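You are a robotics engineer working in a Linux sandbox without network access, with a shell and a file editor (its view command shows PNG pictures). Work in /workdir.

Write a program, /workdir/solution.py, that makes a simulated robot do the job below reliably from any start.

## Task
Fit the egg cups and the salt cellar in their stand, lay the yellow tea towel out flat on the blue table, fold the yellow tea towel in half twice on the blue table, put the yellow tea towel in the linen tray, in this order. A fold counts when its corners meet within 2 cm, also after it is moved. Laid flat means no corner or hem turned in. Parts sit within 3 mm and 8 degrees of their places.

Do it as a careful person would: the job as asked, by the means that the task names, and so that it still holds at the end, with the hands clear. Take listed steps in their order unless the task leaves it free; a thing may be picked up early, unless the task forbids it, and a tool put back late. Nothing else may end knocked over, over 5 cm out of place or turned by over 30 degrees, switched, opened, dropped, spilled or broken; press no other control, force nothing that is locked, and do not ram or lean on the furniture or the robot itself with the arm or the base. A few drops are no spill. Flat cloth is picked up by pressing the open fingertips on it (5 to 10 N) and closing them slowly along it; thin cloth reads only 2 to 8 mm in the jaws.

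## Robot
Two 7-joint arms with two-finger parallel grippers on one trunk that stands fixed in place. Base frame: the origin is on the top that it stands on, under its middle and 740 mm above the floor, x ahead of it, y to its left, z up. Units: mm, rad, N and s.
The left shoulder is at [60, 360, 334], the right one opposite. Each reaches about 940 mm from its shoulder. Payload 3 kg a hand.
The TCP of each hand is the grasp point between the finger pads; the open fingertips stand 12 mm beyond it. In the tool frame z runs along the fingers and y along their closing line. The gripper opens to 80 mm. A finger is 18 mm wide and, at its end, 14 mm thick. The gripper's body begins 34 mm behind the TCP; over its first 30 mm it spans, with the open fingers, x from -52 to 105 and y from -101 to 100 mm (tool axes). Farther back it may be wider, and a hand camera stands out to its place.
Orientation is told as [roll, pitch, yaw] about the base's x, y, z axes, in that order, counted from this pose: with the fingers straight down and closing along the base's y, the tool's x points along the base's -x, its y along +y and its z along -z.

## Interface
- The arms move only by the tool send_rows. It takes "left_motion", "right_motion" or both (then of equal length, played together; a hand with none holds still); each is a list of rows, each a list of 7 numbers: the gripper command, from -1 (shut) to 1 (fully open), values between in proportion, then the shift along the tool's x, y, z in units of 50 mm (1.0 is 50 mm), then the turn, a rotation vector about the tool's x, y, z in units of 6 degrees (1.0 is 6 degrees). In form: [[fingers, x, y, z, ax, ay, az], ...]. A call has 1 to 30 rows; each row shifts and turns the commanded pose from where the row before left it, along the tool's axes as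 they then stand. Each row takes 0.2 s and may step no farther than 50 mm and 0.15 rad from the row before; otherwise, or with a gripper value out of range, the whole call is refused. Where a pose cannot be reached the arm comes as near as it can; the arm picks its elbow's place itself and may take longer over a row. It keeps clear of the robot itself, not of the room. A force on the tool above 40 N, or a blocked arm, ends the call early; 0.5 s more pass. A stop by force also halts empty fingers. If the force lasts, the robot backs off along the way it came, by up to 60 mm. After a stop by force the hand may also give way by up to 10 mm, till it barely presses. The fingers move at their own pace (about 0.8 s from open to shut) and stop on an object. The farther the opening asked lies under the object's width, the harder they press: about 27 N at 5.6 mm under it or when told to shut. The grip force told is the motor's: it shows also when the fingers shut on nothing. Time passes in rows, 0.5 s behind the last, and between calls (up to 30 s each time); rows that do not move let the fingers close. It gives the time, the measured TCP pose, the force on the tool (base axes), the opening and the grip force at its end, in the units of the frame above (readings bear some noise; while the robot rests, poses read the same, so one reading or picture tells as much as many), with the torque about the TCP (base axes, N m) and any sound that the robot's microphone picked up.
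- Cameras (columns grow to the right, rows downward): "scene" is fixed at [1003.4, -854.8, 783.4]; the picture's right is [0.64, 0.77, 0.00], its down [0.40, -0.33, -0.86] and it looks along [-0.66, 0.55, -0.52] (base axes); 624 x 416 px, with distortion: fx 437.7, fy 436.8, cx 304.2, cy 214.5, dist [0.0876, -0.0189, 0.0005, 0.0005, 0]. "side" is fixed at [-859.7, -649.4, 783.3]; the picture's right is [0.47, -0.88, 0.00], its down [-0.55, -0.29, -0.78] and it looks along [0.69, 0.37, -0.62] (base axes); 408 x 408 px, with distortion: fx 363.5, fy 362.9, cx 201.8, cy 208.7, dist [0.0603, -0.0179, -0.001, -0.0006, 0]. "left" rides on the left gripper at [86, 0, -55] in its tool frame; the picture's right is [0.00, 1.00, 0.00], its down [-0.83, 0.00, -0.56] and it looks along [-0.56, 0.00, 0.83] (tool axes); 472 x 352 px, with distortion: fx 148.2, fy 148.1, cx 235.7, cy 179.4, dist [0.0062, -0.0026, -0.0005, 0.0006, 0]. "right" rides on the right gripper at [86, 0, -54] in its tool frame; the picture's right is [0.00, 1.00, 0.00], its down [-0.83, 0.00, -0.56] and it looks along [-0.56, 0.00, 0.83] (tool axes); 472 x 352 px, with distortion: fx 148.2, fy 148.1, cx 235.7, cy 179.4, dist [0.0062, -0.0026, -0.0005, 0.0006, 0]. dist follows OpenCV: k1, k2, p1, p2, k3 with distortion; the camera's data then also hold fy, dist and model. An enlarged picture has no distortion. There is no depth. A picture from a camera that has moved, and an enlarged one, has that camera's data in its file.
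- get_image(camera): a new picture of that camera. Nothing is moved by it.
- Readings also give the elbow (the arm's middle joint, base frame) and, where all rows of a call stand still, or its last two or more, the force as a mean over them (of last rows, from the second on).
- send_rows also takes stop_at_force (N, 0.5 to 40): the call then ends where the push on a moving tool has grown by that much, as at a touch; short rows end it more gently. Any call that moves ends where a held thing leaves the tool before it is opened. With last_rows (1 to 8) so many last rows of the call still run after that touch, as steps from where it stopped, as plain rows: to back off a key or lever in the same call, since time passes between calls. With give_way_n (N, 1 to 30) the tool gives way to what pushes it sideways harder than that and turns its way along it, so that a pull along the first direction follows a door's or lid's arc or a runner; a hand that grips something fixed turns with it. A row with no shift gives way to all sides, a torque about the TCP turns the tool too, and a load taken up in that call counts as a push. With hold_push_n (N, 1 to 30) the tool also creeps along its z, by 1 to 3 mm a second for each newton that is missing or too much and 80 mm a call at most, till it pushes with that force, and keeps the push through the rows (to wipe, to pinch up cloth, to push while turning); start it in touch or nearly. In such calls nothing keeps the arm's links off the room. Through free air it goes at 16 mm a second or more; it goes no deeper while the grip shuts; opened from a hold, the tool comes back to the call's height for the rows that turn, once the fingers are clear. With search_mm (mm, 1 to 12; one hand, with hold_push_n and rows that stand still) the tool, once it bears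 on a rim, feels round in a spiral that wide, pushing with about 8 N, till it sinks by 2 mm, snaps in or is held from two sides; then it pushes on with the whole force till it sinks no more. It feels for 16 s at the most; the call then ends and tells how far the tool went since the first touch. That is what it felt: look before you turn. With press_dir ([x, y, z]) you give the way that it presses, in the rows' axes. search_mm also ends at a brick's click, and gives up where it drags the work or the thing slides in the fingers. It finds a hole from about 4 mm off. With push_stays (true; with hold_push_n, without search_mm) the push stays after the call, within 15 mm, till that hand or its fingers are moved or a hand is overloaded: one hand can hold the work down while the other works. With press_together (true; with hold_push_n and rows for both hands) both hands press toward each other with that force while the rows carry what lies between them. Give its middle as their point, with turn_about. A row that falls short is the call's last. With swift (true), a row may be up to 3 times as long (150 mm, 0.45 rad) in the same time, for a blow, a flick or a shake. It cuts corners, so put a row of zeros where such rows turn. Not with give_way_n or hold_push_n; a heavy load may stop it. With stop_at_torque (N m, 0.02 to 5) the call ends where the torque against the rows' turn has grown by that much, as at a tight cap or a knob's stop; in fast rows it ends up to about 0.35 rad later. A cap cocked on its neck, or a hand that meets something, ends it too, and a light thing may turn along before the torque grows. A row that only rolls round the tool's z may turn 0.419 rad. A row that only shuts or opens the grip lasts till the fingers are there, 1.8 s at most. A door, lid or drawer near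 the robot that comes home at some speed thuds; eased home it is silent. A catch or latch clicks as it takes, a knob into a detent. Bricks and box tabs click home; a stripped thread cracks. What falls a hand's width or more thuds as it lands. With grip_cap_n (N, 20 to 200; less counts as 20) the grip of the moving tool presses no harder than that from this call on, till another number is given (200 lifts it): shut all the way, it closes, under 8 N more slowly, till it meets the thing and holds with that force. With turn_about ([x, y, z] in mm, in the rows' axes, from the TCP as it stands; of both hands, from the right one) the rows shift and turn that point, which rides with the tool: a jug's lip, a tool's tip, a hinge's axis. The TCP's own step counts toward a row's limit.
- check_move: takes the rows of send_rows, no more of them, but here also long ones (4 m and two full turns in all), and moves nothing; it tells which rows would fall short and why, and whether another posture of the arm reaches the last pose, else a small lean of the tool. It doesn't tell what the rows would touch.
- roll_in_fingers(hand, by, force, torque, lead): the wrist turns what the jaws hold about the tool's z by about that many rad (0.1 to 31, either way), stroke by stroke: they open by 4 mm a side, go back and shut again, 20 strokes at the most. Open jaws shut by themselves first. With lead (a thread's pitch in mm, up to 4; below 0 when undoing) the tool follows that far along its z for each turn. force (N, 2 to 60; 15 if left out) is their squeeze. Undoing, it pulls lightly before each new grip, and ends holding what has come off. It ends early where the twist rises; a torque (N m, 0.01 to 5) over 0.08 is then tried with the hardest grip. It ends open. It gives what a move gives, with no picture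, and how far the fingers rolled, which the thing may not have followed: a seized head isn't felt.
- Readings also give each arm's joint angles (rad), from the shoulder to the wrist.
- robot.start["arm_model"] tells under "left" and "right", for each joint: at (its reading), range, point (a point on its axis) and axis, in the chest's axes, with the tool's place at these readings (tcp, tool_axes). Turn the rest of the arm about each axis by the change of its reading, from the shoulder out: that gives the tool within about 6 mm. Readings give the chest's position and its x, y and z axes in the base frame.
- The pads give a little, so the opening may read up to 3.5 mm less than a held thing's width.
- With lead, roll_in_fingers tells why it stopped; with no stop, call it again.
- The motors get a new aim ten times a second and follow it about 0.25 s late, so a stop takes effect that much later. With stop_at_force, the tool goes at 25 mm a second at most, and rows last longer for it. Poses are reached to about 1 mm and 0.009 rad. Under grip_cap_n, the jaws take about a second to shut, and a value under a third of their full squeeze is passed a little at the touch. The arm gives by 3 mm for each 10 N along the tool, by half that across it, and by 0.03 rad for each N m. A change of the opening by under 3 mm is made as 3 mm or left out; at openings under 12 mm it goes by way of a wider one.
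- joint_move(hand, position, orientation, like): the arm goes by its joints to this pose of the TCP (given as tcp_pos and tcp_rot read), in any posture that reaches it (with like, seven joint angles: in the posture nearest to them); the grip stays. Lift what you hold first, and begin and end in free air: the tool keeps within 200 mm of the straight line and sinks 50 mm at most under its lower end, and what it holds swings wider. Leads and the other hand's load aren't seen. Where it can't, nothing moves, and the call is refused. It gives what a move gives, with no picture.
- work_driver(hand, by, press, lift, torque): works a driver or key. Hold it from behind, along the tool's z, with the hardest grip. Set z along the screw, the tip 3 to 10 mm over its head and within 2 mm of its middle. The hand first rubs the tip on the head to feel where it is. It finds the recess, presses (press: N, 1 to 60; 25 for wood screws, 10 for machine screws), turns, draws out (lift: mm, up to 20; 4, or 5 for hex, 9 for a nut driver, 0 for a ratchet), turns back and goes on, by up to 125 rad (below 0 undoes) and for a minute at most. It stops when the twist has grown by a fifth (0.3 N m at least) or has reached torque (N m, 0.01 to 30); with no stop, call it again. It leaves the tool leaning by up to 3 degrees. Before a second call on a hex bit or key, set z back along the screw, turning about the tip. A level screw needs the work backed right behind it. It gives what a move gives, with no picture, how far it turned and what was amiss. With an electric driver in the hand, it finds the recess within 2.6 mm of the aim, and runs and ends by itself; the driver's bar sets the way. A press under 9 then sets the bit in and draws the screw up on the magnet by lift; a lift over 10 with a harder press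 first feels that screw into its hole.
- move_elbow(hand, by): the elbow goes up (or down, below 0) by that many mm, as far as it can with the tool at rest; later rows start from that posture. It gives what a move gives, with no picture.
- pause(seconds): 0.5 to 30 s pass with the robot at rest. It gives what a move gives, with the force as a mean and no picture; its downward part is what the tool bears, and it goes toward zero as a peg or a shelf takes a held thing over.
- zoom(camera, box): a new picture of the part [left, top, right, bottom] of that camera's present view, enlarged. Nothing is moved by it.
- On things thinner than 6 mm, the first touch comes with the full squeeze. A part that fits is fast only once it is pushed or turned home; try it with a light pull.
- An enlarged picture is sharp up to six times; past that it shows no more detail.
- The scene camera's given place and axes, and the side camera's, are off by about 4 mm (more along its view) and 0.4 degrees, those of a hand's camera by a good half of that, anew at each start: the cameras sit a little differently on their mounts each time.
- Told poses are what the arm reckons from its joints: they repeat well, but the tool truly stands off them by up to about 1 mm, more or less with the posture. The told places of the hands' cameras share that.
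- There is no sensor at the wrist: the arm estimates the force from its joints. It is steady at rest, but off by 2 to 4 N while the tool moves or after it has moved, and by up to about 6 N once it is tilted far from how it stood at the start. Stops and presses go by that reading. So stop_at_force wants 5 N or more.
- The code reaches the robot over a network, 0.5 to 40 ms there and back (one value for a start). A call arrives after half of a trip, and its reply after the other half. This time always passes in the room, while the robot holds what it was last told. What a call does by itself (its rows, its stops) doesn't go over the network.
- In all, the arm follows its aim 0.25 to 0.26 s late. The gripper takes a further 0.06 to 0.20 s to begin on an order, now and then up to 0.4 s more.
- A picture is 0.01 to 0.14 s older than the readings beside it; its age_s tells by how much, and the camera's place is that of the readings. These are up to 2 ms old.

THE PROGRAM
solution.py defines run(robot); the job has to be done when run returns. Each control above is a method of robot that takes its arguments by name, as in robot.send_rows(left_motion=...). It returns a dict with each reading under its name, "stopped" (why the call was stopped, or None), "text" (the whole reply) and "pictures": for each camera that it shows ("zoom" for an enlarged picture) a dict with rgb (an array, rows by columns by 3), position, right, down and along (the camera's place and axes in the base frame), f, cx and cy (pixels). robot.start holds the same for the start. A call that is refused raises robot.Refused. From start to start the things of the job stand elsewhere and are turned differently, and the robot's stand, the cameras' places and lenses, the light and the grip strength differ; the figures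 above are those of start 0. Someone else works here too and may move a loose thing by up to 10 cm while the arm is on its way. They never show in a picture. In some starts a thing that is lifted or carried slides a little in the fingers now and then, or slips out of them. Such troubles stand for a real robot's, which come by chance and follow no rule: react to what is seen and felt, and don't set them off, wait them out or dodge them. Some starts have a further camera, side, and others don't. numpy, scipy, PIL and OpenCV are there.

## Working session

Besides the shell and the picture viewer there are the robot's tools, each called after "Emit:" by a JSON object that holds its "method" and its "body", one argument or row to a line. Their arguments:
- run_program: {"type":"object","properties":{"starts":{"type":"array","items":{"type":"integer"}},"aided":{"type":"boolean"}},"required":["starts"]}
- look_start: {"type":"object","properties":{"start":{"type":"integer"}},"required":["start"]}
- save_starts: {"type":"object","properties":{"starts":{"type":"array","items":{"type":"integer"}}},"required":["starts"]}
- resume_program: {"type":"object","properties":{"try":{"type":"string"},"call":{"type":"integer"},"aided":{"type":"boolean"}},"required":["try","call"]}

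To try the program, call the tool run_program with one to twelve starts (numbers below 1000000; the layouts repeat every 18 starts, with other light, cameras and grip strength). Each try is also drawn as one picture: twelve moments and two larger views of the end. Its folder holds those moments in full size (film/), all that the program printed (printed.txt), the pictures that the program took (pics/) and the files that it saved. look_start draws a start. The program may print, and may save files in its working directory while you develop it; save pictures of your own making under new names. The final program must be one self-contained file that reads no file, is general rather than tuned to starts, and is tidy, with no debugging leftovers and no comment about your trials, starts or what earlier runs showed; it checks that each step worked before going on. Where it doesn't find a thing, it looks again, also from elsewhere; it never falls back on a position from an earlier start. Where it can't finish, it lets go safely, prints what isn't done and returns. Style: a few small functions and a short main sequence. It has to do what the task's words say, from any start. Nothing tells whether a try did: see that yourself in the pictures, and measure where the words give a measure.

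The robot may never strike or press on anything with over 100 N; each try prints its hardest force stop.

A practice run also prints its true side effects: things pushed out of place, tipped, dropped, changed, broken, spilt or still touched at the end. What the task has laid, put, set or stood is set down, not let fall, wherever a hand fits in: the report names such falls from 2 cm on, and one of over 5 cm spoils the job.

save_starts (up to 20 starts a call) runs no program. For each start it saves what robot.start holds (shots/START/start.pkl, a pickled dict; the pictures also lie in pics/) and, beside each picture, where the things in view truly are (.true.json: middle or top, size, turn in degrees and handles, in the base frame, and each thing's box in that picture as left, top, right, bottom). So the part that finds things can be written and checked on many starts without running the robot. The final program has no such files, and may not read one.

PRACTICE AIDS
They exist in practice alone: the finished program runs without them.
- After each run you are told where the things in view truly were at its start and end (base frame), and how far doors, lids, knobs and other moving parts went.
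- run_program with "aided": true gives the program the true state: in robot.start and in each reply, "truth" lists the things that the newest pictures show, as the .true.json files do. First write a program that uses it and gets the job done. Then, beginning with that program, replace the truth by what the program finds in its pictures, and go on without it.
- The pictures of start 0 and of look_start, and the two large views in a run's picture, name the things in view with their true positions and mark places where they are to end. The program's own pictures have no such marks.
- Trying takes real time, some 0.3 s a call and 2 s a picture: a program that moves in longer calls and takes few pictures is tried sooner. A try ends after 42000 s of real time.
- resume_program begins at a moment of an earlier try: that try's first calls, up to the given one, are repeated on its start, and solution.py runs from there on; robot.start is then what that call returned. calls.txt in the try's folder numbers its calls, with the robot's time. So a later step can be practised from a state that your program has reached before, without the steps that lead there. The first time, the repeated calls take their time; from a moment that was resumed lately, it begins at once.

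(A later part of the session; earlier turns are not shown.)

```bash
cd /workdir/dev; cat parts/f2_towel.py
```

```text
# ---------------------------------------------------------------- seeing the towel

TOWEL = np.array([351.0, 511.0])
FRONT, NEAR_HEM = TABLE_HALF[0], 8.0
MIDDLE, FLAPS_MIDDLE, FAR_LEFT = 100.0, 90.0, 235.0
EDGE_BLUR = 4.5
RELAYS = 12
NEAR_CORNER, FAR_CORNER = {"left": 0, "right": 3}, {"left": 1, "right": 2}
FLAP_WAYS = {"left": (0.9, 0.45), "right": (0.9, -0.45)}


class Patch:
    """The points of the table's frame that the towel covers. Corners go: near left, far left, far right, near right."""

    def __init__(self, grid, mask, colour):
        self.points = grid[mask]
        self.area = mask.sum() * (grid[1, 0, 0] - grid[0, 0, 0]) ** 2
        if self.area < 1500:
            raise Trouble("the towel is not to be seen")
        rim = mask & ~ndimage.binary_erosion(mask)
        kernel = disc(int(36 / (grid[1, 0, 0] - grid[0, 0, 0]))).astype(np.float32)
        cover = cv2.filter2D(mask.astype(np.float32), -1, kernel / kernel.sum(), borderType=cv2.BORDER_CONSTANT)
        self.edge, self.angles = grid[rim], 2 * np.pi * cover[rim]
        self.tips = np.array([self.farthest(way) for way in QUARTERS])
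        self.turn = angle_of(across(self.tips[2:].sum(0) - self.tips[:2].sum(0)))
        self.corners = np.array([self.corner(tip, way) for tip, way in zip(self.tips, QUARTERS)])
        self.near, self.far = self.corners[[0, 3]].mean(0), self.corners[[1, 2]].mean(0)
        self.curls, self.sides = length(self.tips - self.corners), length(self.corners - np.roll(self.corners, 1, axis=0))
        slope = np.dot(np.dstack(np.gradient(ndimage.gaussian_filter(colour[..., 1], 1)))[mask], [1, 1j])
        self.weave = slope ** 4 / np.maximum(abs(slope), 1e-6) ** 2

    def farthest(self, way, sharpness=0.0, costs=0.0):
        """The point of the edge that lies farthest along a way, with a gain for being pointed, and less its cost."""
        return self.edge[np.argmax(self.edge @ unit(way) - sharpness * self.angles - costs)]

    def corner(self, tip, way):
        """Where the two edges beside a tip would meet."""
        local = turned(self.edge - tip, -self.turn) * way
        beside = (local > -20) & (abs(local[:, ::-1] + 55) < 30)
        return tip + turned(way * (local * beside).sum(0) / np.maximum(beside.sum(0), 1), self.turn)

    def inward(self, tip):
        return unit(self.points[length(self.points - tip) < 50].mean(0) - tip)

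    def brink(self, point, inward):
        """Where the line along which a way leads in through a point crosses the edge."""
        beside = self.edge[abs((self.edge - point) @ across(inward)) < 10] - point
        return point + inward * np.percentile((beside @ inward)[beside @ inward < 40], 50)

    def checks(self, point):
        """The way that the checks run round a point, as a complex number of four times that angle."""
        return np.exp(1j * np.angle(self.weave[length(self.points - point) < 42].sum()))

    def misfits(self, size):
        """How far the corners lie from those of such a rectangle, as much of it as is over the table."""
        corners = self.corners.copy()
        for far, near in ((1, 0), (2, 3)):
            side, over = corners[far] - corners[near], max(self.tips[far, 0], corners[far, 0]) > FRONT - 7
            corners[far] += unit(side) * max(0.0, size[0] - length(side)) * over
        corners, ideal = corners - corners.mean(0), QUARTERS * size / 2
        turn = np.arctan2((across(ideal) * corners).sum(), (ideal * corners).sum())
        return length(turned(ideal, turn) - corners)

    def misfit(self, size):
        return self.misfits(size).max()

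    def flaws(self):
        """How much is amiss at each corner of the towel, laid out."""
        return np.maximum(self.misfits(TOWEL), self.curls + 2)

    def is_gathered(self):
        return self.misfit(TOWEL) > 26 or self.sides[::2].mean() < TOWEL[1] - 22

    def is_flat(self):
        whole = (self.sides > np.tile(TOWEL[::-1], 2) - 12).all() and self.area > 0.95 * TOWEL.prod()
        return whole and self.flaws().max() < 9.5 and self.tips[:, 0].max() < FRONT - 4


def towel_in(views, table):
    grid = lattice((-160, -330), (FRONT - 1, 560), 2.0)
    colour, seen = top_view(views, lifted(table.at(grid), 3.0))
    free = seen & (inside(grid, *table.tray, TRAY_HALF + (18, 5)) < 0) & (inside(table.at(grid), *table.stand, STAND.half) < -8)
    yellow = (free & (colour[..., 1] > 0.6) & (colour[..., 2] > 0.25)).astype(np.uint8)
    cloth = (free & (colour[..., 1] > 0.25)).astype(np.uint8) & cv2.dilate(yellow, disc(14))
    return Patch(grid, main_part(cv2.morphologyEx(cloth, cv2.MORPH_OPEN, disc(1)), yellow), colour)


def front_edge(view, table):
    """A point of the table's front edge, from where a view shows it bare; or None."""
    grid = lattice((FRONT - 26, -260), (FRONT + 26, 460), 1.0)[:, ::6]
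    colour, seen = view.sample(lifted(table.at(grid)))
    grid, warmth = grid[:, seen.all(0)], colour[:, seen.all(0), 1]
    inner, outer = warmth[:6].mean(0), warmth[-6:].mean(0)
    bare = (inner < inner.min(initial=0.1) + 0.15) & (outer > inner + 0.35)
    if bare.sum() > 6:
        widths = np.clip((outer - warmth)[:, bare] / (outer - inner)[bare], 0, 1).sum(0)
        return np.median(grid[0, bare] + np.outer(widths - EDGE_BLUR, (1, 0)), axis=0)
    return None


def towel_on_table(rig, table, hands=HANDS):
    """The towel, as those hands see it from where they are."""
    views = []
    for h in hands:
        y = table.of(rig.aim[h])[1]
        field = [(x, y + SIDE[h] * dy) for x in (-110, 400) for dy in (-215 if len(hands) > 1 else -290, 150)]
        views.append(look(rig, h, lifted(table.at(field))))
        views[-1].position[:2] -= turned(rig.camera_error[h], rig.aim[h][3])
    points = [point for point in (front_edge(view, table) for view in views) if point is not None]
    if len(points) == 2 and points[0][1] - points[1][1] > 300:
        table.set_front(*points)
    return towel_in(views, table)


def check_cameras(rig, table):
    """Finds how far off the hands' cameras see the towel under them, from two looks with a quarter turn between."""
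    first = dict(rig.aim)
    windows = {h: lifted(lattice(p[:2] - 60, p[:2] + 60, 1.0), 3.0) for h, p in first.items()}

    def checks():
        return {h: look(rig, h, w[::20, ::20].reshape(-1, 3)).sample(w)[0][..., 1].copy() for h, w in windows.items()}

    before = checks()
    rig.go({h: [table.pose(h, table.of(p), p[2], p[3] - table.angle + np.pi / 2)] for h, p in first.items()})
    for h, after in checks().items():
        match = cv2.matchTemplate(after, before[h][14:-14, 14:-14], cv2.TM_CCOEFF_NORMED)
        weights = np.maximum(0, match - match.max() + 0.02)
        shift = turned(np.array(ndimage.center_of_mass(weights)) - 14, -first[h][3])
        if match.max() > 0.7:
            rig.camera_error[h] = -(shift + across(shift)) / 2
    rig.go({h: [p] for h, p in first.items()})


def survey(rig, table, hands=HANDS, middle=MIDDLE, spread=215.0):
    """Looks down on the towel from over its two ends."""
    lift(rig, table, hands, 130)
    goals = {h: [table.pose(h, (190, middle + spread * SIDE[h]), 300, -SIDE[h] * np.pi / 2)] for h in hands}
    away = [h for h in hands if length((rig.aim[h] - goals[h][0])[:2]) > 450 or length(rig.aim[h][4:]) > 0.3]
    if 0 < len(away) < len(hands):
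        rig.go({OTHER[away[0]]: goals[OTHER[away[0]]]})
    for h in away:
        hover(rig, table, h, table.of(goals[h][0]), 300, -SIDE[h] * np.pi / 2)
    rig.go(goals)
    straighten(rig, table, hands)
    return towel_on_table(rig, table, hands)


def survey_laid(rig, table):
    """Looks down on the towel; when it first lies spread out, the hands' cameras are checked on it."""
    patch = survey(rig, table)
    if patch.area < 0.8 * TOWEL.prod() or all(error.any() for error in rig.camera_error.values()):
        return patch
    check_cameras(rig, table)
    return towel_on_table(rig, table)


def towel_in_heap(rig, table):
    """The towel as the right hand sees it beside the table."""
    grid = lattice((-400, -1300), (420, -450), 3.0)
    colour, seen = look(rig, "right").sample(lifted(table.at(grid), 6.0))
    colour = colour - np.median(colour[seen], axis=0) * [0, 1, 1]
    yellow = (seen & (colour[..., 1] > 0.05) & (colour[..., 2] > 0.2)).astype(np.uint8)
    yellow = cv2.morphologyEx(yellow, cv2.MORPH_OPEN, disc(1))
    return Patch(grid, main_part(cv2.morphologyEx(yellow, cv2.MORPH_CLOSE, disc(6)), yellow), colour)


# ---------------------------------------------------------------- handling the towel

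def pinch(rig, table, spots, opening, layers=1, roll=0.0, sweep=0.0, wary=False, rise=39.0):
    """Presses the open fingertips on the cloth, closes them slowly and lifts it a little. Tells which hands missed.

    Each hand has a spot: its point, and the way along which it closes. With roll, the finger that this way
    points from is the lower one; with sweep, the other one does that much more of the closing. Fingers that have
    shut while rubbing on the table often hold feebly, and are shut anew just above it. Near its own foot an arm
    is stiff and chatters on cloth, so it presses less there.
    """
    poses, above, drift, depths = {}, {}, {}, {}
    for h, (point, way) in spots.items():
        yaw = wrap(angle_of(way) + np.pi / 2, rig.aim[h][3] - table.angle, np.pi)
        poses[h], above[h] = table.pose(h, point, 15, yaw), [table.pose(h, point, 100, yaw)]
        poses[h][2] = tip_drop(poses[h]) + 3.0 + 1.2 * layers
        poses[h][4:] += roll * way @ table.axes
        drift[h] = lifted(sweep / 2 * way @ table.axes)
        depths[h] = np.interp(length(point - table.of(SHOULDER[h])), (250, 410, 440), (1.1, 1.7, 2.3))
        rig.opening[h] = opening
    rig.go(above)
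    rig.raise_elbows(poses)
    if wary:
        rig.move({h: [p] for h, p in poses.items()}, stop_at_force=10.0)
    else:
        rig.come_down({h: shifted(p, dz=25) for h, p in poses.items()})
        rig.move({h: [p] for h, p in poses.items()}, step=6.0)
    for less in (0.0, 0.6, 1.2):
        widths = {h: [*np.linspace(rig.opening[h], min(rig.opening[h], 12), 7)[1:], 0, 0] for h in poses}
        stopped = rig.press({h: depth - less for h, depth in depths.items()}) or rig.jaws(widths, drift)
        if not stopped or max(map(rig.width, poses)) < 12:
            break
    rig.opening.update(dict.fromkeys(poses, 0.0))
    rig.rise(poses, 3)
    for _ in range(2):
        slack = [h for h in poses if rig.width(h) > 1.2 and not rig.holds(h, 12.0)]
        if slack:
            rig.jaws({h: [rig.width(h) + 4.5] for h in slack})
            rig.grip(slack, 0.0)
    rig.rise(poses, rise)
    return [h for h in poses if not rig.holds(h, 2.8)]


def on_bare_table(table, point):
    """The nearest point at which the fingers are clear of the front edge and of the tray."""
    return np.minimum(point, (FRONT - 12, table.tray[0][1] - TRAY_HALF[1] - 48))


def out_of_reach(table, hand, points):
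    """By how much points are too near to an arm or too far from it, or too near to the stand or the front edge."""
    from_foot, from_stand = [length(points - table.of(point)) for point in (SHOULDER[hand], table.stand[0])]
    return np.max([abs(from_foot - 470) - 280, 175 - from_stand, 10 * (points[:, 0] > FRONT - 8)], axis=0)


def pinch_tip(rig, table, hand, patch, tip, depth, wish):
    """Takes a pointed end of the towel by one of its two hems, with the hand's heading as near to a wish as may be."""
    inward, angle = patch.inward(tip), patch.angles[length(patch.edge - tip).argmin()]
    point = on_bare_table(table, tip + depth * inward)
    yaws = [angle_of(inward) + side * angle / 2 + back for side in (-1, 1) for back in (0, np.pi)]
    yaw = min(yaws, key=lambda y: strain(hand, table.pose(hand, point, 15, y)) + abs(wrap(y - wish)))
    way = across(heading(yaw)) * np.sign(across(heading(yaw)) @ inward)
    rig.opening[hand] = 50.0
    rig.go({hand: [table.pose(hand, point, 130, yaw)]})
    return not pinch(rig, table, {hand: (point, way)}, 50.0, roll=0.025)


def take_tip(rig, table, hand, way, middle, patch=None, toward=None):
    """Takes the end of the towel that lies farthest along a way, a little deeper after each miss."""
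    for depth in (24.0, 28.0, 33.0, 39.0):
        patch = patch or survey(rig, table, [hand], middle)
        tip = patch.farthest(way, 22.0, 3 * out_of_reach(table, hand, patch.edge))
        if pinch_tip(rig, table, hand, patch, tip, depth, -SIDE[hand] * np.pi / 2 if toward is None else angle_of(toward - tip)):
            return
        let_go(rig, table, [hand])
        patch = None
    raise Trouble("a corner of the towel cannot be picked up")


def hold(rig, table):
    """The middle, the span and the turn of the line between the hands."""
    left, right = table.of(rig.aim["left"]), table.of(rig.aim["right"])
    return (left + right) / 2, length(left - right), wrap(angle_of(left - right) - np.pi / 2)


def check_hold(rig, hands=HANDS):
    if not all(rig.holds(h) for h in hands):
        raise Trouble("the towel slipped out of the fingers")


def stretch(rig, table, most):
    """Draws the hands apart till the towel is taut. Tells their span."""
    centre, span, turn = hold(rig, table)
    z = rig.aim["left"][2]
    rig.move({h: [p] for h, p in table.pair(centre, span + 10, z, turn).items()}, step=3.0)
    rig.move({h: [p] for h, p in table.pair(centre, most, z, turn).items()}, step=10.0, stop_at_force=6.0)
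    check_hold(rig)
    return hold(rig, table)[1]


def lay(rig, table, span, profile, y=MIDDLE, step=32.0):
    """Takes the hands, side by side, through a list of x and z."""
    follow(rig, [table.pair(np.array([x, y]), span, z) for x, z in profile], step)
    check_hold(rig)


def let_go(rig, table, hands=HANDS, opening=40.0, away=(0.0, 0.0)):
    """Lowers the hands that hold the towel, opens them, draws them away and lifts them."""
    held = [h for h in hands if rig.holds(h) and rig.aim[h][2] > 46]
    if held:
        rig.go({h: [np.r_[p[:3], rig.aim[h][3], p[4:]]] for h in held
                for p in [table.pose(h, table.of(rig.aim[h]), 45, rig.aim[h][3] - table.angle)]}, step=30.0)
    rig.grip(hands, opening)
    if any(away):
        rig.shift(hands, *np.array(away) @ table.axes, 15, step=24.0)
    lift(rig, table, hands, 130)


# ---------------------------------------------------------------- laying the towel out

def fetch_towel(rig, table):
    """Takes the towel from its heap, by the end that is nearest to the blue table, and draws it onto that."""
    hand = "right"
    foot = table.of(SHOULDER[hand])
    for attempt in range(6):
        spot = np.array([20.0 - 60 * (attempt % 3), -830.0])
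        if not hover(rig, table, hand, spot, 330, angle_of(spot - foot)):
            continue
        heap = towel_in_heap(rig, table)
        from_middle = heap.edge - heap.points.mean(0)
        awkward = np.maximum(0, abs(length(heap.edge - foot) - 450) - 220)
        tip = heap.edge[np.argmax(length(from_middle) + 0.6 * from_middle @ unit((1.0, 1.0)) - 3 * awkward)]
< truncated lines 299-438 >
...patch.tips[k]) for h, k in ends.items()}
    inward, hands = {h: across(along[h]) * (-1) ** k for h, k in ends.items()}, list(ends)
    for deeper in depths:
        points = {h: patch.tips[ends[h]] + along[h] * (beside + deeper) + inward[h] * (18 + deeper) for h in hands}
        spots = {h: (on_bare_table(table, points[h]), inward[h]) for h in hands}
        rig.go({h: [table.pose(h, spots[h][0], 130, angle_of(along[h]))] for h in hands})
        hands = pinch(rig, table, spots, 50.0 + deeper, roll=0.025)
        if not hands:
            return True
        let_go(rig, table, hands)
        patch = survey(rig, table, hands)
    let_go(rig, table)
    return False


def relay_by_diagonal(rig, table, patch, sound):
    """Hangs the towel from the far corner on its sound side and from the opposite one, so that the others fall open."""
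    other = OTHER[sound]
    if pinch_corners(rig, table, patch, {sound: FAR_CORNER[sound]}):
        rig.shift([sound], *np.array([-45.0, -55 * SIDE[sound]]) @ table.axes, 30)
        if pinch_corners(rig, table, patch, {other: NEAR_CORNER[other]}, depths=(9, 5, 12)):
            lay_flaps(rig, table, stretch_diagonal(rig, table, 470))
            lay_out_by_flap(rig, table, other)


def stroke(rig, table, patch, ends, within, draw_to=None, layers=1):
    """Strokes shut fingers out to that far within corners. There they press down or, without a halt, draw those to an x."""
    paths = {}
    for h, k in ends.items():
        points = patch.corners[k] - np.outer((within + 46, within + 12, within), turned(unit(QUARTERS[k]), patch.turn))
        if draw_to is not None:
            way = max(patch.corners[k, 0] - draw_to, 12.0)
            points = np.vstack([points, points[-1] - np.outer((12, way, way + 12), (1, 0))]) + (4, 0)
        last = table.pose(h, points[-1], 15, -SIDE[h] * np.pi / 2)
        heights = tip_drop(last) + 1.5 * (layers - 1) + np.array([11, 9, 3.5, -0.8, -0.8, 7])
        paths[h] = [np.r_[table.at(point), z, last[3:]] for point, z in zip(points, heights)]
    rig.opening.update(dict.fromkeys(ends, 0.0))
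    rig.go({h: [table.pose(h, table.of(path[0]), 100, -SIDE[h] * np.pi / 2)] for h, path in paths.items()})
    rig.come_down({h: path[0] for h, path in paths.items()})
    if not rig.move({h: path[1:] for h, path in paths.items()}, step=7.5) and draw_to is None:
        rig.press(dict.fromkeys(ends, 1.1))
    rig.rise(ends, 35)
    rig.opening.update(dict.fromkeys(ends, 40.0))
    lift(rig, table, ends, 130)


def smooth_out(rig, table):
    """Draws the towel in over the front edge, which opens its hem, and presses down curled corners. Tells how it lies."""
    patch = survey(rig, table)
    for _ in range(2):
        if patch.area > 0.55 * TOWEL.prod() and patch.tips[:, 0].max() > FRONT - 5 and patch.corners[::3, 0].max() > NEAR_HEM + 5:
            stroke(rig, table, patch, NEAR_CORNER, 30, NEAR_HEM)
            patch = survey_laid(rig, table)
    if patch.is_flat() or patch.flaws().max() > 21 or patch.curls.max() < 5:
        return patch
    for ends in (FAR_CORNER, NEAR_CORNER):
        curled = {h: k for h, k in ends.items() if patch.curls[k] > 5}
        if curled:
            stroke(rig, table, patch, curled, 6)
    return survey(rig, table)


def flatten(rig, table, patch, way, from_scratch):
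    """Lays the towel out flat, however it lies on the table. While it is not, it is turned over and laid out anew."""
    fresh, held, turns = None, True, 0
    if from_scratch or patch.area < 0.85 * TOWEL.prod() or patch.misfit(TOWEL) > 45:
        hold_corners(rig, table, patch, way)
        fresh = choose_flap(rig, table)
        lay_out_by_flap(rig, table, fresh)
    for _ in range(RELAYS):
        patch = smooth_out(rig, table)
        if patch.is_flat():
            return patch
        if patch.area < 0.7 * TOWEL.prod():
            break
        if turns > (0 if patch.is_gathered() else 2):
            sound = min(HANDS, key=lambda h: patch.curls[FAR_CORNER[h]] - 10 * (h == fresh))
            relay_by_diagonal(rig, table, patch, sound)
            fresh, turns = OTHER[sound], 0
        else:
            held, turns = pinch_corners(rig, table, patch, NEAR_CORNER if held else FAR_CORNER, 31), turns + 1
            if held:
                lay_out(rig, table)
    raise Trouble("the towel does not lie flat")


# ---------------------------------------------------------------- folding the towel and putting it away

ONCE_FOLDED, TWICE_FOLDED = np.array([257.0, 355.0]), np.array([256.0, 179.0])
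SLANT = 0.13
TRAY_BEHIND = np.array([3.0, 95.0, np.pi / 2])


def pinch_middle(rig, table, patch):
    """Takes the flat towel by the line that halves it, with the left hand near and the right one far."""
    way, hands = unit(patch.far - patch.near), HANDS
    ends = {"left": patch.brink(patch.near, way), "right": patch.brink(patch.far, -way)}
    follow(rig, [table.pair((patch.near + patch.far) / 2, TOWEL[0] - 28, 200, turn) for turn in (0.4, 0.8, 1.2, 1.57)])
    for inset in (14, 18, 22):
        hands = pinch(rig, table, {h: (ends[h] + SIDE[h] * inset * way, across(way)) for h in hands}, 58.0)
        if not hands:
            return
        let_go(rig, table, hands, 58.0)
    raise Trouble("the towel cannot be picked up by its middle")


def hang_over_edge(rig, pair, centre, turn, z, y):
    """Takes the towel, hanging, out beyond the front edge, and turns it to face that. pair gives the hands' poses."""
    rig.raise_elbows()
    out = np.array([FRONT + 55, y])
    follow(rig, [pair(centre + (out - centre) * k * k, z, turn * (1 - k)) for k in np.linspace(0, 1, 7)[1:]], 40.0)
    rig.raise_elbows()
    check_hold(rig)


def fold_once(rig, table, patch):
    """Lets the towel hang from its middle, and draws it in over the front edge till just one corner stands over."""
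    pinch_middle(rig, table, patch)
    (centre, span, turn), y = hold(rig, table), max(table.of(holes_of(table.stand, CUP))[:, 1].max() + 292, -10.0)

    def pair(xy, z, turn):
        return table.pair(xy, span + 2, z, turn)

    follow(rig, [pair(centre, z, turn) for z in (128, 300)])
    hang_over_edge(rig, pair, centre, turn, 300, y + 30)
    follow(rig, [pair((FRONT + 55, y + 30), 135, 0.0)] + [pair((143, y) + out * heading(SLANT), z, SLANT)
                                                          for out, z in ((215, 110), (72, 55), (20, 30), (0, 22))], 28.0)
    check_hold(rig)
    rig.grip(HANDS, 24.0)
    rig.shift(HANDS, *-36 * heading(SLANT + table.angle), 14, step=10.0)
    patch = survey(rig, table, middle=y + 10, spread=165.0)
    if patch.misfit(ONCE_FOLDED) > 10:
        raise Trouble("the first fold is not true")
    return patch


def edge_pose(table, x, y, z, opening):
    """A pose of the right hand from beyond the front edge, with the tip of its lower finger at that point."""
    xy = table.at((FRONT + x, y))
    p = pose(xy, z, wrist_yaw("right", xy, np.pi / 2 + table.angle), -0.74 * table.axes[0])
    return shifted(p, *axes_of(p) @ [0.0, opening / 2, -12.0])


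def grip_edge(rig, table, y):
    """Takes all the layers of the edge that stands over, by their faces. The lower finger comes up close to the table."""
    hand = "right"
    joints, costs = present_space(rig, table, hand).best_postures(edge_pose(table, 30, y, 90, 80)[None, None])
    if not np.isfinite(costs[0]) or not travel(rig, table, hand, joints[0]):
        raise Trouble("the right arm cannot get to the table's edge")
    rig.opening[hand] = 80.0
    rig.go({hand: [edge_pose(table, 64, y, 15, 80)]})
    for out in (0, 3, 6):
        rig.go({hand: [edge_pose(table, x + out, y, -36, 80) for x in (53, 11)]}, step=15.0)
        if not rig.move({hand: [edge_pose(table, x + out, y, z, 80) for x, z in ((11, -23), (7, -15), (6, 3), (0, 8))]}, step=6.0):
            rig.jaws({hand: [70, 60, 50, 40, 30, 20, 12]}, {hand: axes_of(rig.aim[hand])[:, 1] / 2})
            return rig.grip([hand], 0.0)
        rig.go({hand: [edge_pose(table, 53, y, -36, 80)]}, step=15.0)
    raise Trouble("the lower finger does not get past the table's edge")


def take_right_edge(rig, table, patch, layers, inset):
    """Takes the folded towel by its right edge. The left hand scoops up the corner at which the fold ties its layers."""
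    for deeper in (0, 4, -2, 8):
        rest(rig, table, "right")
        far, near = patch.corners[2:]
        along = unit(far - near)
        point = patch.brink(near + 22 * along, across(along)) + (9 + deeper) * across(along)
        rig.go({"left": [table.pose("left", point, 200, 0.0)]})
        if not pinch(rig, table, {"left": (point, across(along))}, 42.0, layers, roll=0.09, sweep=-1.0, rise=17.0):
            grip_edge(rig, table, far[1] + inset)
            break
        let_go(rig, table, ["left"], 24.0)
        patch = survey(rig, table, middle=patch.near[1], spread=165.0)
    check_hold(rig)
    return patch


def fold_again(rig, table, patch):
    """Carries the right edge of the doubled towel over onto its left one; the right hand turns over with it."""
    near_left, far_left, _, near_right = take_right_edge(rig, table, patch, 2, 16.0).corners
    first, turn = dict(rig.aim), angle_of(-across(near_left - near_right))
    grips = {h: turned(table.of(first[h]) - near_right, -turn) for h in HANDS}
    ends = {"left": lifted(near_left + turned(grips["left"] * [1, -1] + (3, 20), turn), 22.0),
            "right": lifted(near_left + (grips["right"][0] + 7) * unit(far_left - near_left) - 13 * across(heading(turn)), 25.0)}
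    shares = np.linspace(0, 1, 13)[1:]
    fullness = np.where(shares < 0.5, 1.4, 1.15)
    arch = 150 * (1 - abs(2 * shares - 1) ** fullness) ** (1 / fullness)
    paths = {}
    for h, lean in (("left", (0.0, 0.0)), ("right", (-0.65, 0.2))):
        last = pose(table.at(ends[h][:2]), ends[h][2], first[h][3], np.array(lean) @ table.axes)
        paths[h] = first[h] + shares[:, None] * (last - first[h])
        paths[h][:, 2] += arch * (0.92 if h == "left" else 1.0)
    paths["right"][:, 3] -= np.interp(shares, (0, 0.2, 0.7, 1), (0, 1.1, 1.7, 2.7))
    rig.go(paths, 24.0)
    check_hold(rig)
    rig.jaws({"left": [24.0], "right": [16.0]})
    away = np.r_[45 * table.axes[0], 15.0, 0.0, 0.25 * table.axes[0]]
    rig.go({"right": [rig.aim["right"] + away], "left": [shifted(rig.aim["left"], dz=30)]}, 14.0)
    rest(rig, table, "left")
    return twice_folded(rig, table)


def twice_folded(rig, table):
    patch = survey(rig, table)
    if patch.misfit(TWICE_FOLDED) > 13:
        raise Trouble("the second fold is not true")
    return patch


def draw_to_edge(rig, table, patch):
    """Sets the fingertips on the folded towel, by its fold, and draws it along till that stands over the front edge."""
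    hand, (far, near) = "right", patch.corners[2:]
    along = unit(far - near)
    low = table.pose(hand, near + 165 * along + 18 * across(along), 21, angle_of(across(along)))
    rig.opening[hand] = 44.0
    rig.go({hand: [shifted(low, dz=70)]})
    rig.go({hand: [low]}, step=18.0)
    rig.press({hand: 1.6})
    way = (FRONT + 48 - TWICE_FOLDED[0] - near[0]) * along @ table.axes
    rig.move({hand: [rig.aim[hand] + [*way, -0.3, -0.08, 0.0, 0.0]]}, step=5.0)
    rig.rise([hand], 40)


def load_tray(rig, table):
    """Brings the tray up behind the folded towel, lets that hang from its fold and draws it in over the rim."""
    slide_tray(rig, table, (135.0, 430.0, 0.1), (128.0, 425.0, 1.4), (45.0, 408.0, 1.4), (12.0, 260.0, 1.5), TRAY_BEHIND)
    take_right_edge(rig, table, twice_folded(rig, table), 3, 22.0)
    (centre, span, turn), (middle, angle) = hold(rig, table), table.tray
    aside = 114 - span / 2

    def pair(xy, z, turn):
        way = heading(np.pi / 2 + turn)
        twist, lean = [np.interp(z, (35, 90, 190), values) for values in ((0.0, 0.3, 0.75), (0.22, 0.25, 0.25))]
        return {"left": table.pose("left", xy + way * span / 2, z, turn - np.pi / 2, True, -0.2 * way),
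                "right": table.pose("right", xy - way * span / 2, z, turn - twist, True, lean * way + 0.2 * across(way))}

    follow(rig, [pair(centre + (-20, 70), 190, turn)], 30.0)
    hang_over_edge(rig, pair, centre + (-20, 70), turn, 190, middle[1] + aside)
    follow(rig, [pair((x, middle[1] + aside), z, 0.0) for x, z in ((FRONT + 55, 93), (FRONT - 10, 75), (270, 55), (190, 60))], 28.0)
    follow(rig, [pair(middle + turned((aside, inward), angle), z, angle - np.pi / 2)
                 for inward, z in ((-145, 75), (-80, 85), (10, 70), (49, 48), (62, 34))], 20.0)
    check_hold(rig)
    rig.jaws({"left": [30.0], "right": [56.0]})
    rig.rise(HANDS, 36)
    rig.shift(HANDS, *70 * table.axes[0], 80)


def towel_in_tray(view, table):
    """The towel in and round the tray, in the tray's frame. It is told from the wood by being less red."""
    grid = lattice(-TRAY_HALF - 60, TRAY_HALF + 60, 1.5)
    colour, seen = top_view([view], lifted(table.at(table.tray[0] + turned(grid, table.tray[1])), TRAY_FLOOR + 4))
    red, warm, depth = colour[..., 1] - colour[..., 2], seen & (colour[..., 1] > 0.25), inside(grid, 0, 0, TRAY_HALF)
    yellow = cv2.morphologyEx((warm & (colour[..., 1] > 0.6) & (colour[..., 2] > 0.5)).astype(np.uint8), cv2.MORPH_OPEN, disc(3))
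    wood = warm & (depth > 0) & (cv2.dilate(yellow, disc(12)) == 0)
    limit = 0.6 * np.median(red[yellow > 0]) + 0.4 * np.median(red[wood]) if yellow.any() else -np.inf
    cloth = (red < limit) & (warm | seen & (depth > 8)) | yellow
    return Patch(grid, main_part(cv2.morphologyEx(cloth, cv2.MORPH_OPEN, disc(2)), yellow), colour)


def check_tray(rig, table):
    rest(rig, table, "right")
    patch = towel_in_tray(see_tray(rig, table), table)
    if (abs(patch.points) > TRAY_HALF + 12).any():
        raise Trouble("the towel does not lie within the tray")
    return patch


def check_folds(patch):
    """A layer that has slid shows as a step at a corner of the open side, or as too wide a towel."""
    if patch.misfit(TWICE_FOLDED) > 9 or patch.curls[2:].max() > 8.5 or patch.sides[::2].max() > 186:
        raise Trouble("the folds have not held")


def empty_tray(rig, table):
    """Draws the towel out of the tray, if it is there, and leaves it on the table."""
    for _ in range(3):
        rest(rig, table, "right")
        view = see_tray(rig, table)
        try:
            points = towel_in_tray(view, table).points
        except Trouble:
            return
        points = points[(abs(points) < TRAY_HALF - 35).all(1)]
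        if len(points) < 100:
            return
        point = table.tray[0] + turned(nearest(points, points.mean(0)), table.tray[1])
        rig.go({"left": [table.pose("left", point, 170, -np.pi / 2)]})
        if not pinch(rig, table, {"left": (point, np.array([1.0, 0.0]))}, 50.0, layers=6, wary=True):
            rig.go({"left": [table.pose("left", xy, z, -np.pi / 2, True) for xy, z in ((point, 480), ((290, -60), 480), ((290, -60), 130))]})
        let_go(rig, table, ["left"])
```

```bash
cd /workdir/dev; sed -n 296,442p parts/f2_towel.py
```

```text
        from_middle = heap.edge - heap.points.mean(0)
        awkward = np.maximum(0, abs(length(heap.edge - foot) - 450) - 220)
        tip = heap.edge[np.argmax(length(from_middle) + 0.6 * from_middle @ unit((1.0, 1.0)) - 3 * awkward)]
        inward = heap.inward(tip)
        point = tip + (24 + 8 * attempt) * inward
        radial = angle_of(point - foot)
        yaw = radial + np.clip(wrap(angle_of(inward) - radial, 0, np.pi), -0.6, 0.6)
        rig.go({hand: [table.pose(hand, point, 170, yaw)]})
        if not pinch(rig, table, {hand: (point, across(heading(yaw)))}, 56.0, layers=2, wary=True) and carry_over(rig, table):
            return let_go(rig, table, [hand], 80.0, (-45.0, 0.0))
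        rig.grip([hand], 56.0)
        lift(rig, table, [hand], 200)
    raise Trouble("the towel cannot be picked up")


def carry_over(rig, table):
    """Lifts the towel clear of everything, and draws it over the front edge. Tells whether it came off its heap."""
    hand = "right"
    out, radius = heading(bearing(hand, rig.aim[hand])), length(rig.aim[hand][:2] - SHOULDER[hand][:2])
    lift(rig, table, [hand], 200)
    rig.go({hand: [pose(SHOULDER[hand][:2] + out * r, z, rig.aim[hand][3], out * lean)
                   for r, z, lean in ((max(340, radius - 60), 480, 0.1), (400, 740, 0.5))]})
    if not rig.holds(hand):
        return False
    rig.raise_elbows([hand])
    swing(rig, hand, table.pose(hand, (FRONT + 45, -70), 700, 1.2, True), 440, 750)
    rig.go({hand: [table.pose(hand, xy, z, 1.2, z > 100) for xy, z in
                   (((FRONT + 55, 120), 450), ((FRONT + 50, 150), 330), ((60, 50), 390), ((25, 40), 130))]}, step=42.0)
    check_hold(rig, [hand])
    return True


def stretch_diagonal(rig, table, slack_span):
    """Lifts the towel by the two ends that the hands hold, and tells how far apart these are."""
    lift(rig, table, HANDS, 120)
    follow(rig, [table.pair(np.array([190.0, MIDDLE]), slack_span, 370)])
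    rig.raise_elbows()
    return stretch(rig, table, 580)


def lay_flaps(rig, table, span):
    """Lays the towel down as it hangs between two ends, drawing it in over the front edge to spread its flaps."""
    lay(rig, table, span - 12, [(FRONT + 45, 370), (FRONT + 45, 175), (FRONT - 15, 150), (120, 75), (65, 60)], FLAPS_MIDDLE)
    rig.raise_elbows()


def find_tail(rig, table):
    """The end of the towel that trails from the left hand, or None if it hangs too short for the right one."""
    with contextlib.suppress(Trouble):
        tail = survey(rig, table, ["right"], FAR_LEFT)
        if tail.points[:, 1].min() < 215:
            return tail
    return None


def hold_corners(rig, table, patch, way):
    """Gets opposite corners into the hands and lays the towel down from them. Hanging, its lowest point is a corner."""
    for attempt in range(5):
        if patch.farthest(way, 22.0)[1] < -20:
            rest(rig, table, "right")
        else:
            rig.go({"right": [table.pose("right", (230, -260), 330, np.pi / 2, True)]})
        take_tip(rig, table, "left", way, 0.0, patch)
        lift(rig, table, ["left"], 150)
        rig.go({"left": [table.pose("left", xy, z, -1.0, True) for xy, z in (((200, 60), 480), ((230, -40), 670))]})
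        rig.raise_elbows(["left"])
        rig.go({"left": [table.pose("left", xy, z, -1.0, True) for xy, z in (((235, -50), 610), ((130, 350), 340))]}, 40.0)
        check_hold(rig, ["left"])
        tail = find_tail(rig, table)
        if tail is None:
            rest(rig, table, "right")
            rig.go({"left": [table.pose("left", xy, z, -1.0, True) for xy, z in (((200, -40), 340), ((200, 230), 110))]}, 40.0)
            let_go(rig, table, ["left"])
            patch, way = survey(rig, table), (0.25, -1.0)
            continue
        take_tip(rig, table, "right", (0.25, -1.0), FAR_LEFT, tail)
        span = stretch_diagonal(rig, table, 320)
        lay_flaps(rig, table, span)
        if span > 550:
            return
        let_go(rig, table)
        patch, way = survey(rig, table), (1.0, 0.3 - 0.6 * (attempt % 2))
    raise Trouble("two corners of the towel cannot be got")


def upper_flap(patch):
    """The side of the upper of the two flaps: its checks run on where the two overlap, and it is seldom much shorter."""
    tips = {h: patch.farthest(FLAP_WAYS[h], 22.0) for h in HANDS}
    overlap = patch.checks((tips["left"] + tips["right"]) / 2 - [130, 0])
    lengths = {h: patch.points[SIDE[h] * (patch.points[:, 1] - FLAPS_MIDDLE) > 70, 0].max(initial=0) for h in HANDS}
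    return min(HANDS, key=lambda h: abs(patch.checks(tips[h] - [48, -14 * SIDE[h]]) - overlap) - lengths[h] / 78)


def choose_flap(rig, table):
    """The hand that is to take its flap. If the arms hide the flaps, the right hand lets go to look at them."""
    field = lifted(table.at(lattice((130, FLAPS_MIDDLE - 110), (330, FLAPS_MIDDLE + 111), 10.0)))
    views = fixed_views(rig, square(table.at((220, MIDDLE)), 230, 0))
    if top_view(views, field)[1].mean() > 0.9:
        return upper_flap(towel_in(views, table))
    let_go(rig, table, ["right"])
    if upper_flap(survey(rig, table, ["right"], FAR_LEFT)) == "right":
        return "right"
    take_tip(rig, table, "right", (-0.2, -1.0), MIDDLE, toward=table.of(rig.aim["left"]))
    return "left"


def lay_out_by_flap(rig, table, hand):
    """One hand gives up its end of the diagonal for the flap on its side. The two then hold a long edge."""
    let_go(rig, table, [hand])
    take_tip(rig, table, hand, FLAP_WAYS[hand], MIDDLE, toward=table.of(rig.aim[OTHER[hand]]))
    check_hold(rig)
    lay_out(rig, table)


def trails(rig, table, hand):
    """Whether a hand sees a good part of the towel lying on the table, well behind it."""
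    with contextlib.suppress(Trouble):
        patch = towel_in([look(rig, hand)], table)
        behind = table.of(rig.aim[hand])[0] - patch.points[:, 0]
        return patch.area * (behind > 85).mean() > 2500 and np.percentile(behind, 99) > 180
    return False


def lay_out(rig, table):
    """Lets the towel hang from the long hem between the hands, and draws it out till that is over the front edge."""
    lift(rig, table, HANDS, 90)
    for z in (230, 390)[int(hold(rig, table)[0][0] > 190):]:
        follow(rig, [table.pair(np.array([200.0, MIDDLE]), min(hold(rig, table)[1], 430), z)])
        straighten(rig, table)
    span = stretch(rig, table, 496) - 14
    if span < 375:
        raise Trouble("the hands do not hold the long edge of the towel")
    lay(rig, table, span, [(0, 390), (-20, 355), (30, 318), (245, 142)])
    if not all(trails(rig, table, h) for h in HANDS):
        raise Trouble("the towel hangs twisted")
    lay(rig, table, span, [(330, 72), (FRONT + 25, 32)])
    rig.grip(HANDS, 30.0)
    rig.rise(HANDS, 30)


def pinch_corners(rig, table, patch, ends, beside=14, depths=(0, 5, 12)):
    """Takes the long hem that far beside a corner with each of these hands. One that misses tries again, farther in."""
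    along = {h: unit(patch.tips[3 - k] - patch.tips[k]) for h, k in ends.items()}
    inward, hands = {h: across(along[h]) * (-1) ** k for h, k in ends.items()}, list(ends)
    for deeper in depths:
        points = {h: patch.tips[ends[h]] + along[h] * (beside + deeper) + inward[h] * (18 + deeper) for h in hands}
        spots = {h: (on_bare_table(table, points[h]), inward[h]) for h in hands}
```

```bash
cd /workdir/dev; cat parts/c_vision.py; cat u.py; cat t126.py
```

```text
# ---------------------------------------------------------------- pictures

CAMERA_PLACE = np.array([86.0, 0.0, -55.0])
CAMERA_AXES = np.array([[0.0, 1.0, 0.0], [-0.83, 0.0, -0.56], [-0.56, 0.0, 0.83]])


class View:
    """A picture, as brightness, warmth (red over blue) and yellowness (green over the two), all logarithmic."""

    def __init__(self, picture, state, hand=None):
        self.position = np.array(picture["position"], float)
        self.axes = np.array([picture[key] for key in ("right", "down", "along")], float)
        self.matrix = np.array([picture["f"], picture.get("fy", picture["f"]), picture["cx"], picture["cy"]])
        self.dist = np.array(picture.get("dist", np.zeros(5)), float)
        red, green, blue = np.moveaxis(np.log(picture["rgb"] + np.float32(6)), -1, 0)
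        self.colour = np.dstack([(red + green + blue) / 3, red - blue, 2 * green - red - blue]).astype(np.float32)
        self.size = np.array(red.shape[::-1])
        self.nearness = self.hiding(state, hand)

    def pixels(self, points):
        local = (np.asarray(points, float) - self.position) @ self.axes.T
        flat = local[..., :2] / np.maximum(local[..., 2:], 1e-3)
        r2 = np.minimum(dot(flat, flat), 6.0)
        return flat * (1 + self.dist[0] * r2 + self.dist[1] * r2 ** 2) * self.matrix[:2] + self.matrix[2:]

    def hiding(self, state, hand):
        """For each pixel, one over the distance of the arm or the mast that it shows."""
        balls = [arm_balls(h, state[h + "_joint angles"])[:-len(HAND_BALLS) - 2 if h == hand else None] for h in HANDS]
        balls = np.vstack(balls + [MAST_BALLS] + [foot_balls(h) for h in HANDS])
        grid = np.dstack(np.meshgrid(*[np.arange(0, n, 4.0) + 1.5 for n in self.size]))
        rays = unit(lifted((grid - self.matrix[2:]) / self.matrix[:2], 1.0) @ self.axes)
        way = balls[:, :3] - self.position
        hits = rays @ way.T > np.sqrt(np.maximum(length(way) ** 2 - balls[:, 3] ** 2, 1.0))
        nearness = (hits / np.maximum(length(way) - balls[:, 3] / 2, 1.0)).max(-1)
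        if hand:
            x, y, z = np.moveaxis(rays @ Rotation.from_euler("xyz", state[hand + "_tcp_rot"]).as_matrix() @ DOWN, -1, 0)
            nearness[(-x > 1.05 * z) & (abs(y) < -0.8 * x) | (-x > 2.0 * z)] = 1.0
        return cv2.resize(nearness.astype(np.float32), tuple(self.size), interpolation=cv2.INTER_LINEAR)

    def sample(self, points):
        """The colours at a grid of points, and which of them can be seen."""
        at = np.clip(self.pixels(points), -9, 9999).astype(np.float32).reshape(len(points), -1, 2)
        colour = cv2.remap(self.colour, at, None, cv2.INTER_LINEAR, borderMode=cv2.BORDER_REPLICATE)
        nearness = cv2.remap(self.nearness, at, None, cv2.INTER_LINEAR, borderValue=1.0).reshape(points.shape[:-1])
        return colour.reshape(points.shape), nearness * length(points - self.position) < 1


def zoomed(rig, camera, pixels, size):
    """A picture that is enlarged to those pixels of a camera's view."""
    pixels = np.clip(pixels, 0, size)
    half = np.clip(size * max(np.ptp(pixels, axis=0) / size) / 2 + size / 100, size / 12, size / 2)
    middle = np.clip((pixels.min(0) + pixels.max(0)) / 2, half, size - half)
    picture = rig.call("zoom", camera=camera, box=np.r_[middle - half, middle + half].round().tolist())["pictures"]["zoom"]
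    return View(picture, rig.state, camera if camera in HANDS else None)


def look(rig, hand, points=None):
    """A picture by a hand's camera: whole, or enlarged to the given points."""
    if points is None:
        return View(rig.call("get_image", camera=hand)["pictures"][hand], rig.state, hand)
    lens, tool = rig.robot.start["pictures"][hand], rig.measured(hand)
    local = ((points - tool[:3]) @ axes_of(tool) - CAMERA_PLACE) @ CAMERA_AXES.T
    pixels = local[:, :2] / np.maximum(local[:, 2:], 1.0) * lens["f"] + [lens["cx"], lens["cy"]]
    return zoomed(rig, hand, pixels, np.array(lens["rgb"].shape[1::-1]))


def fixed_views(rig, points):
    """Pictures by the cameras that are fixed in the room, enlarged to the given points."""
    views = []
    for camera in set(rig.robot.start["pictures"]) - set(HANDS):
        lens = View(rig.robot.start["pictures"][camera], rig.state)
        views.append(zoomed(rig, camera, lens.pixels(points), lens.size))
    return views


def inside(points, centre, angle, half):
    """How far points lie inside a rectangle."""
    return (half - abs(turned(points - centre, -angle))).min(-1)


class Box:
    """A rectangular thing: its half sides, the heights of its rim, and whether it is warmer than what is round it."""

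    def __init__(self, half, heights, warm):
        self.half, self.heights, self.sign = np.array(half), heights, 1.0 if warm else -1.0
        self.step = self.half.min() / 16
        self.normals = np.repeat([(1.0, 0.0), (0.0, 1.0), (-1.0, 0.0), (0.0, -1.0)], 30, axis=0)
        self.outline = (self.normals + across(self.normals) * np.tile(np.linspace(-0.85, 0.85, 30), 4)[:, None]) * self.half

    def edges(self, views, centre, angle, width):
        """How plainly its edges show at that place, and what share of them is in view."""
        points, normals = centre + turned(self.outline, angle), turned(self.normals, angle)
        probes = points[:, None] + normals[:, None] * width * np.array([-1.5, -1, -0.5, 0.5, 1, 1.5])[:, None]
        total, counts = 0.0, 0
        for view in views:
            facing = dot(view.position[:2] - points, normals) > 0
            colour, seen = view.sample(lifted(probes, np.where(facing, *self.heights)))
            total += (seen.all(1) * np.tanh(self.sign * (colour[:, :3, 1] - colour[:, 3:, 1]).mean(1) / 0.6)).sum()
            counts += seen.all(1)
        return total / max(counts.sum(), 40), (counts > 0).mean()

    def fit(self, views, centre, angle):
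        """Its middle and its turn, from a near guess, and how plainly it shows there."""
        size = self.half.mean()
        place = np.r_[centre, angle * size]
        for width in self.step * np.array([1.2, 0.35]):
            place = optimize.minimize(
                lambda v: -self.edges(views, v[:2], v[2] / size, width)[0], place, method="Nelder-Mead",
                options={"initial_simplex": place + np.eye(4, 3) * width, "xatol": width / 20, "fatol": 1e-3}).x
        plain, share = self.edges(views, place[:2], place[2] / size, self.step)
        return place[:2], place[2] / size, plain * min(1.0, share / 0.5)

    def find(self, views, allowed):
        """Like fit, without a guess. allowed tells at which points, and with which turn, its middle may be."""
        grid = lattice((-800, -1100), (1300, 1100), self.step)
        samples = [view.sample(lifted(grid, self.heights[1])) for view in views]
        warmth = sum(seen * np.clip((colour[..., 1] - 0.15) / 0.2, -1, 1) for colour, seen in samples)
        warmth = (self.sign * warmth / np.sqrt(np.maximum(sum(seen for _, seen in samples), 1))).astype(np.float32)
        reach = (int(length(self.half) / self.step) + 5) * self.step
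        patch = lattice((-reach, -reach), (reach + 1, reach + 1), self.step)
        found = []
        for angle in np.radians(np.arange(-90, 90 if np.ptp(self.half) else 0, 4.0)):
            depth = inside(patch, 0.0, angle, self.half) / self.step
            kernel = np.select([depth > 3, depth > -3], [0.25, np.clip(2 * depth, -1, 1)]).astype(np.float32)
            score = np.where(allowed(grid, angle), cv2.filter2D(warmth, -1, kernel, borderType=cv2.BORDER_CONSTANT), -np.inf)
            found.append((score.max(), *grid.reshape(-1, 2)[score.argmax()], angle))
        _, x, y, angle = max(found)
        return self.fit(views, (x, y), angle)
from t112 import *
import importlib.util
from scipy.spatial.transform import Rotation
open('/tmp/sol.py','w').write(''.join(open(f).read() for f in sorted(glob.glob('parts/*.py'))))
sp=importlib.util.spec_from_file_location('sol','/tmp/sol.py'); S=importlib.util.module_from_spec(sp); sys.modules['sol']=S; sp.loader.exec_module(S)
def tool(j):
    A=np.array([j[k] for k in('right','down','along')]).T@S.CAMERA_AXES; return np.array(j['position'])-A@S.CAMERA_PLACE,A
def hiding(self,j,h):
    grid=np.dstack(np.meshgrid(*[np.arange(0,n,4.)+1.5 for n in self.size])); rays=S.unit(S.lifted((grid-self.matrix[2:])/self.matrix[:2],1.)@self.axes)
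    x,y,z=np.moveaxis(rays@tool(j)[1],-1,0); return cv2.resize(((-x>1.05*z)&(abs(y)<-.8*x)|(-x>2*z)).astype('f4'),tuple(self.size))
S.View.hiding=hiding
def view(f): j=cam(f); j['rgb']=cv2.imread(f)[:,:,::-1]; return S.View(j,j)
def num(f): return int(os.path.basename(f).split('_')[0])
import glob,re
for d in sorted(glob.glob('../runs/08[5-9]_start*')+glob.glob('../runs/09[0-5]_start*')):
    s=int(d.split('start')[1]); L=s%18; st='A' if L in(2,4,6,8,11,13,16,17) else 'B' if L in(0,5,7,15) else 'C'; h=[]; fl=0
    try: lines=open(d+'/log.txt').read().split('\n')
    except: continue
    for l in lines:
        if l.startswith('>> hold_corners'): h.append('H')
        if l.startswith('>> lay_out_by_flap'): fl=1
        if fl and l.startswith('REP ptip'): h.append('flap-'+l.split()[2][0]); fl=0
        if l.startswith('>> pinch_corners'): h.append('turn')
        if l.startswith('REP DIAG'): h.append('diag')
        if l.startswith('REP ramp'): h.append('ramp')
        if l.startswith('REP F#'):
            z=l.split()[2][1:]
            if h and h[-1][0]=='[': h.pop()
            h.append(z)
        if l.startswith('REP F2'): print(st,d[8:11],s,*h[-9:],l.split()[-1]); h=[]
```

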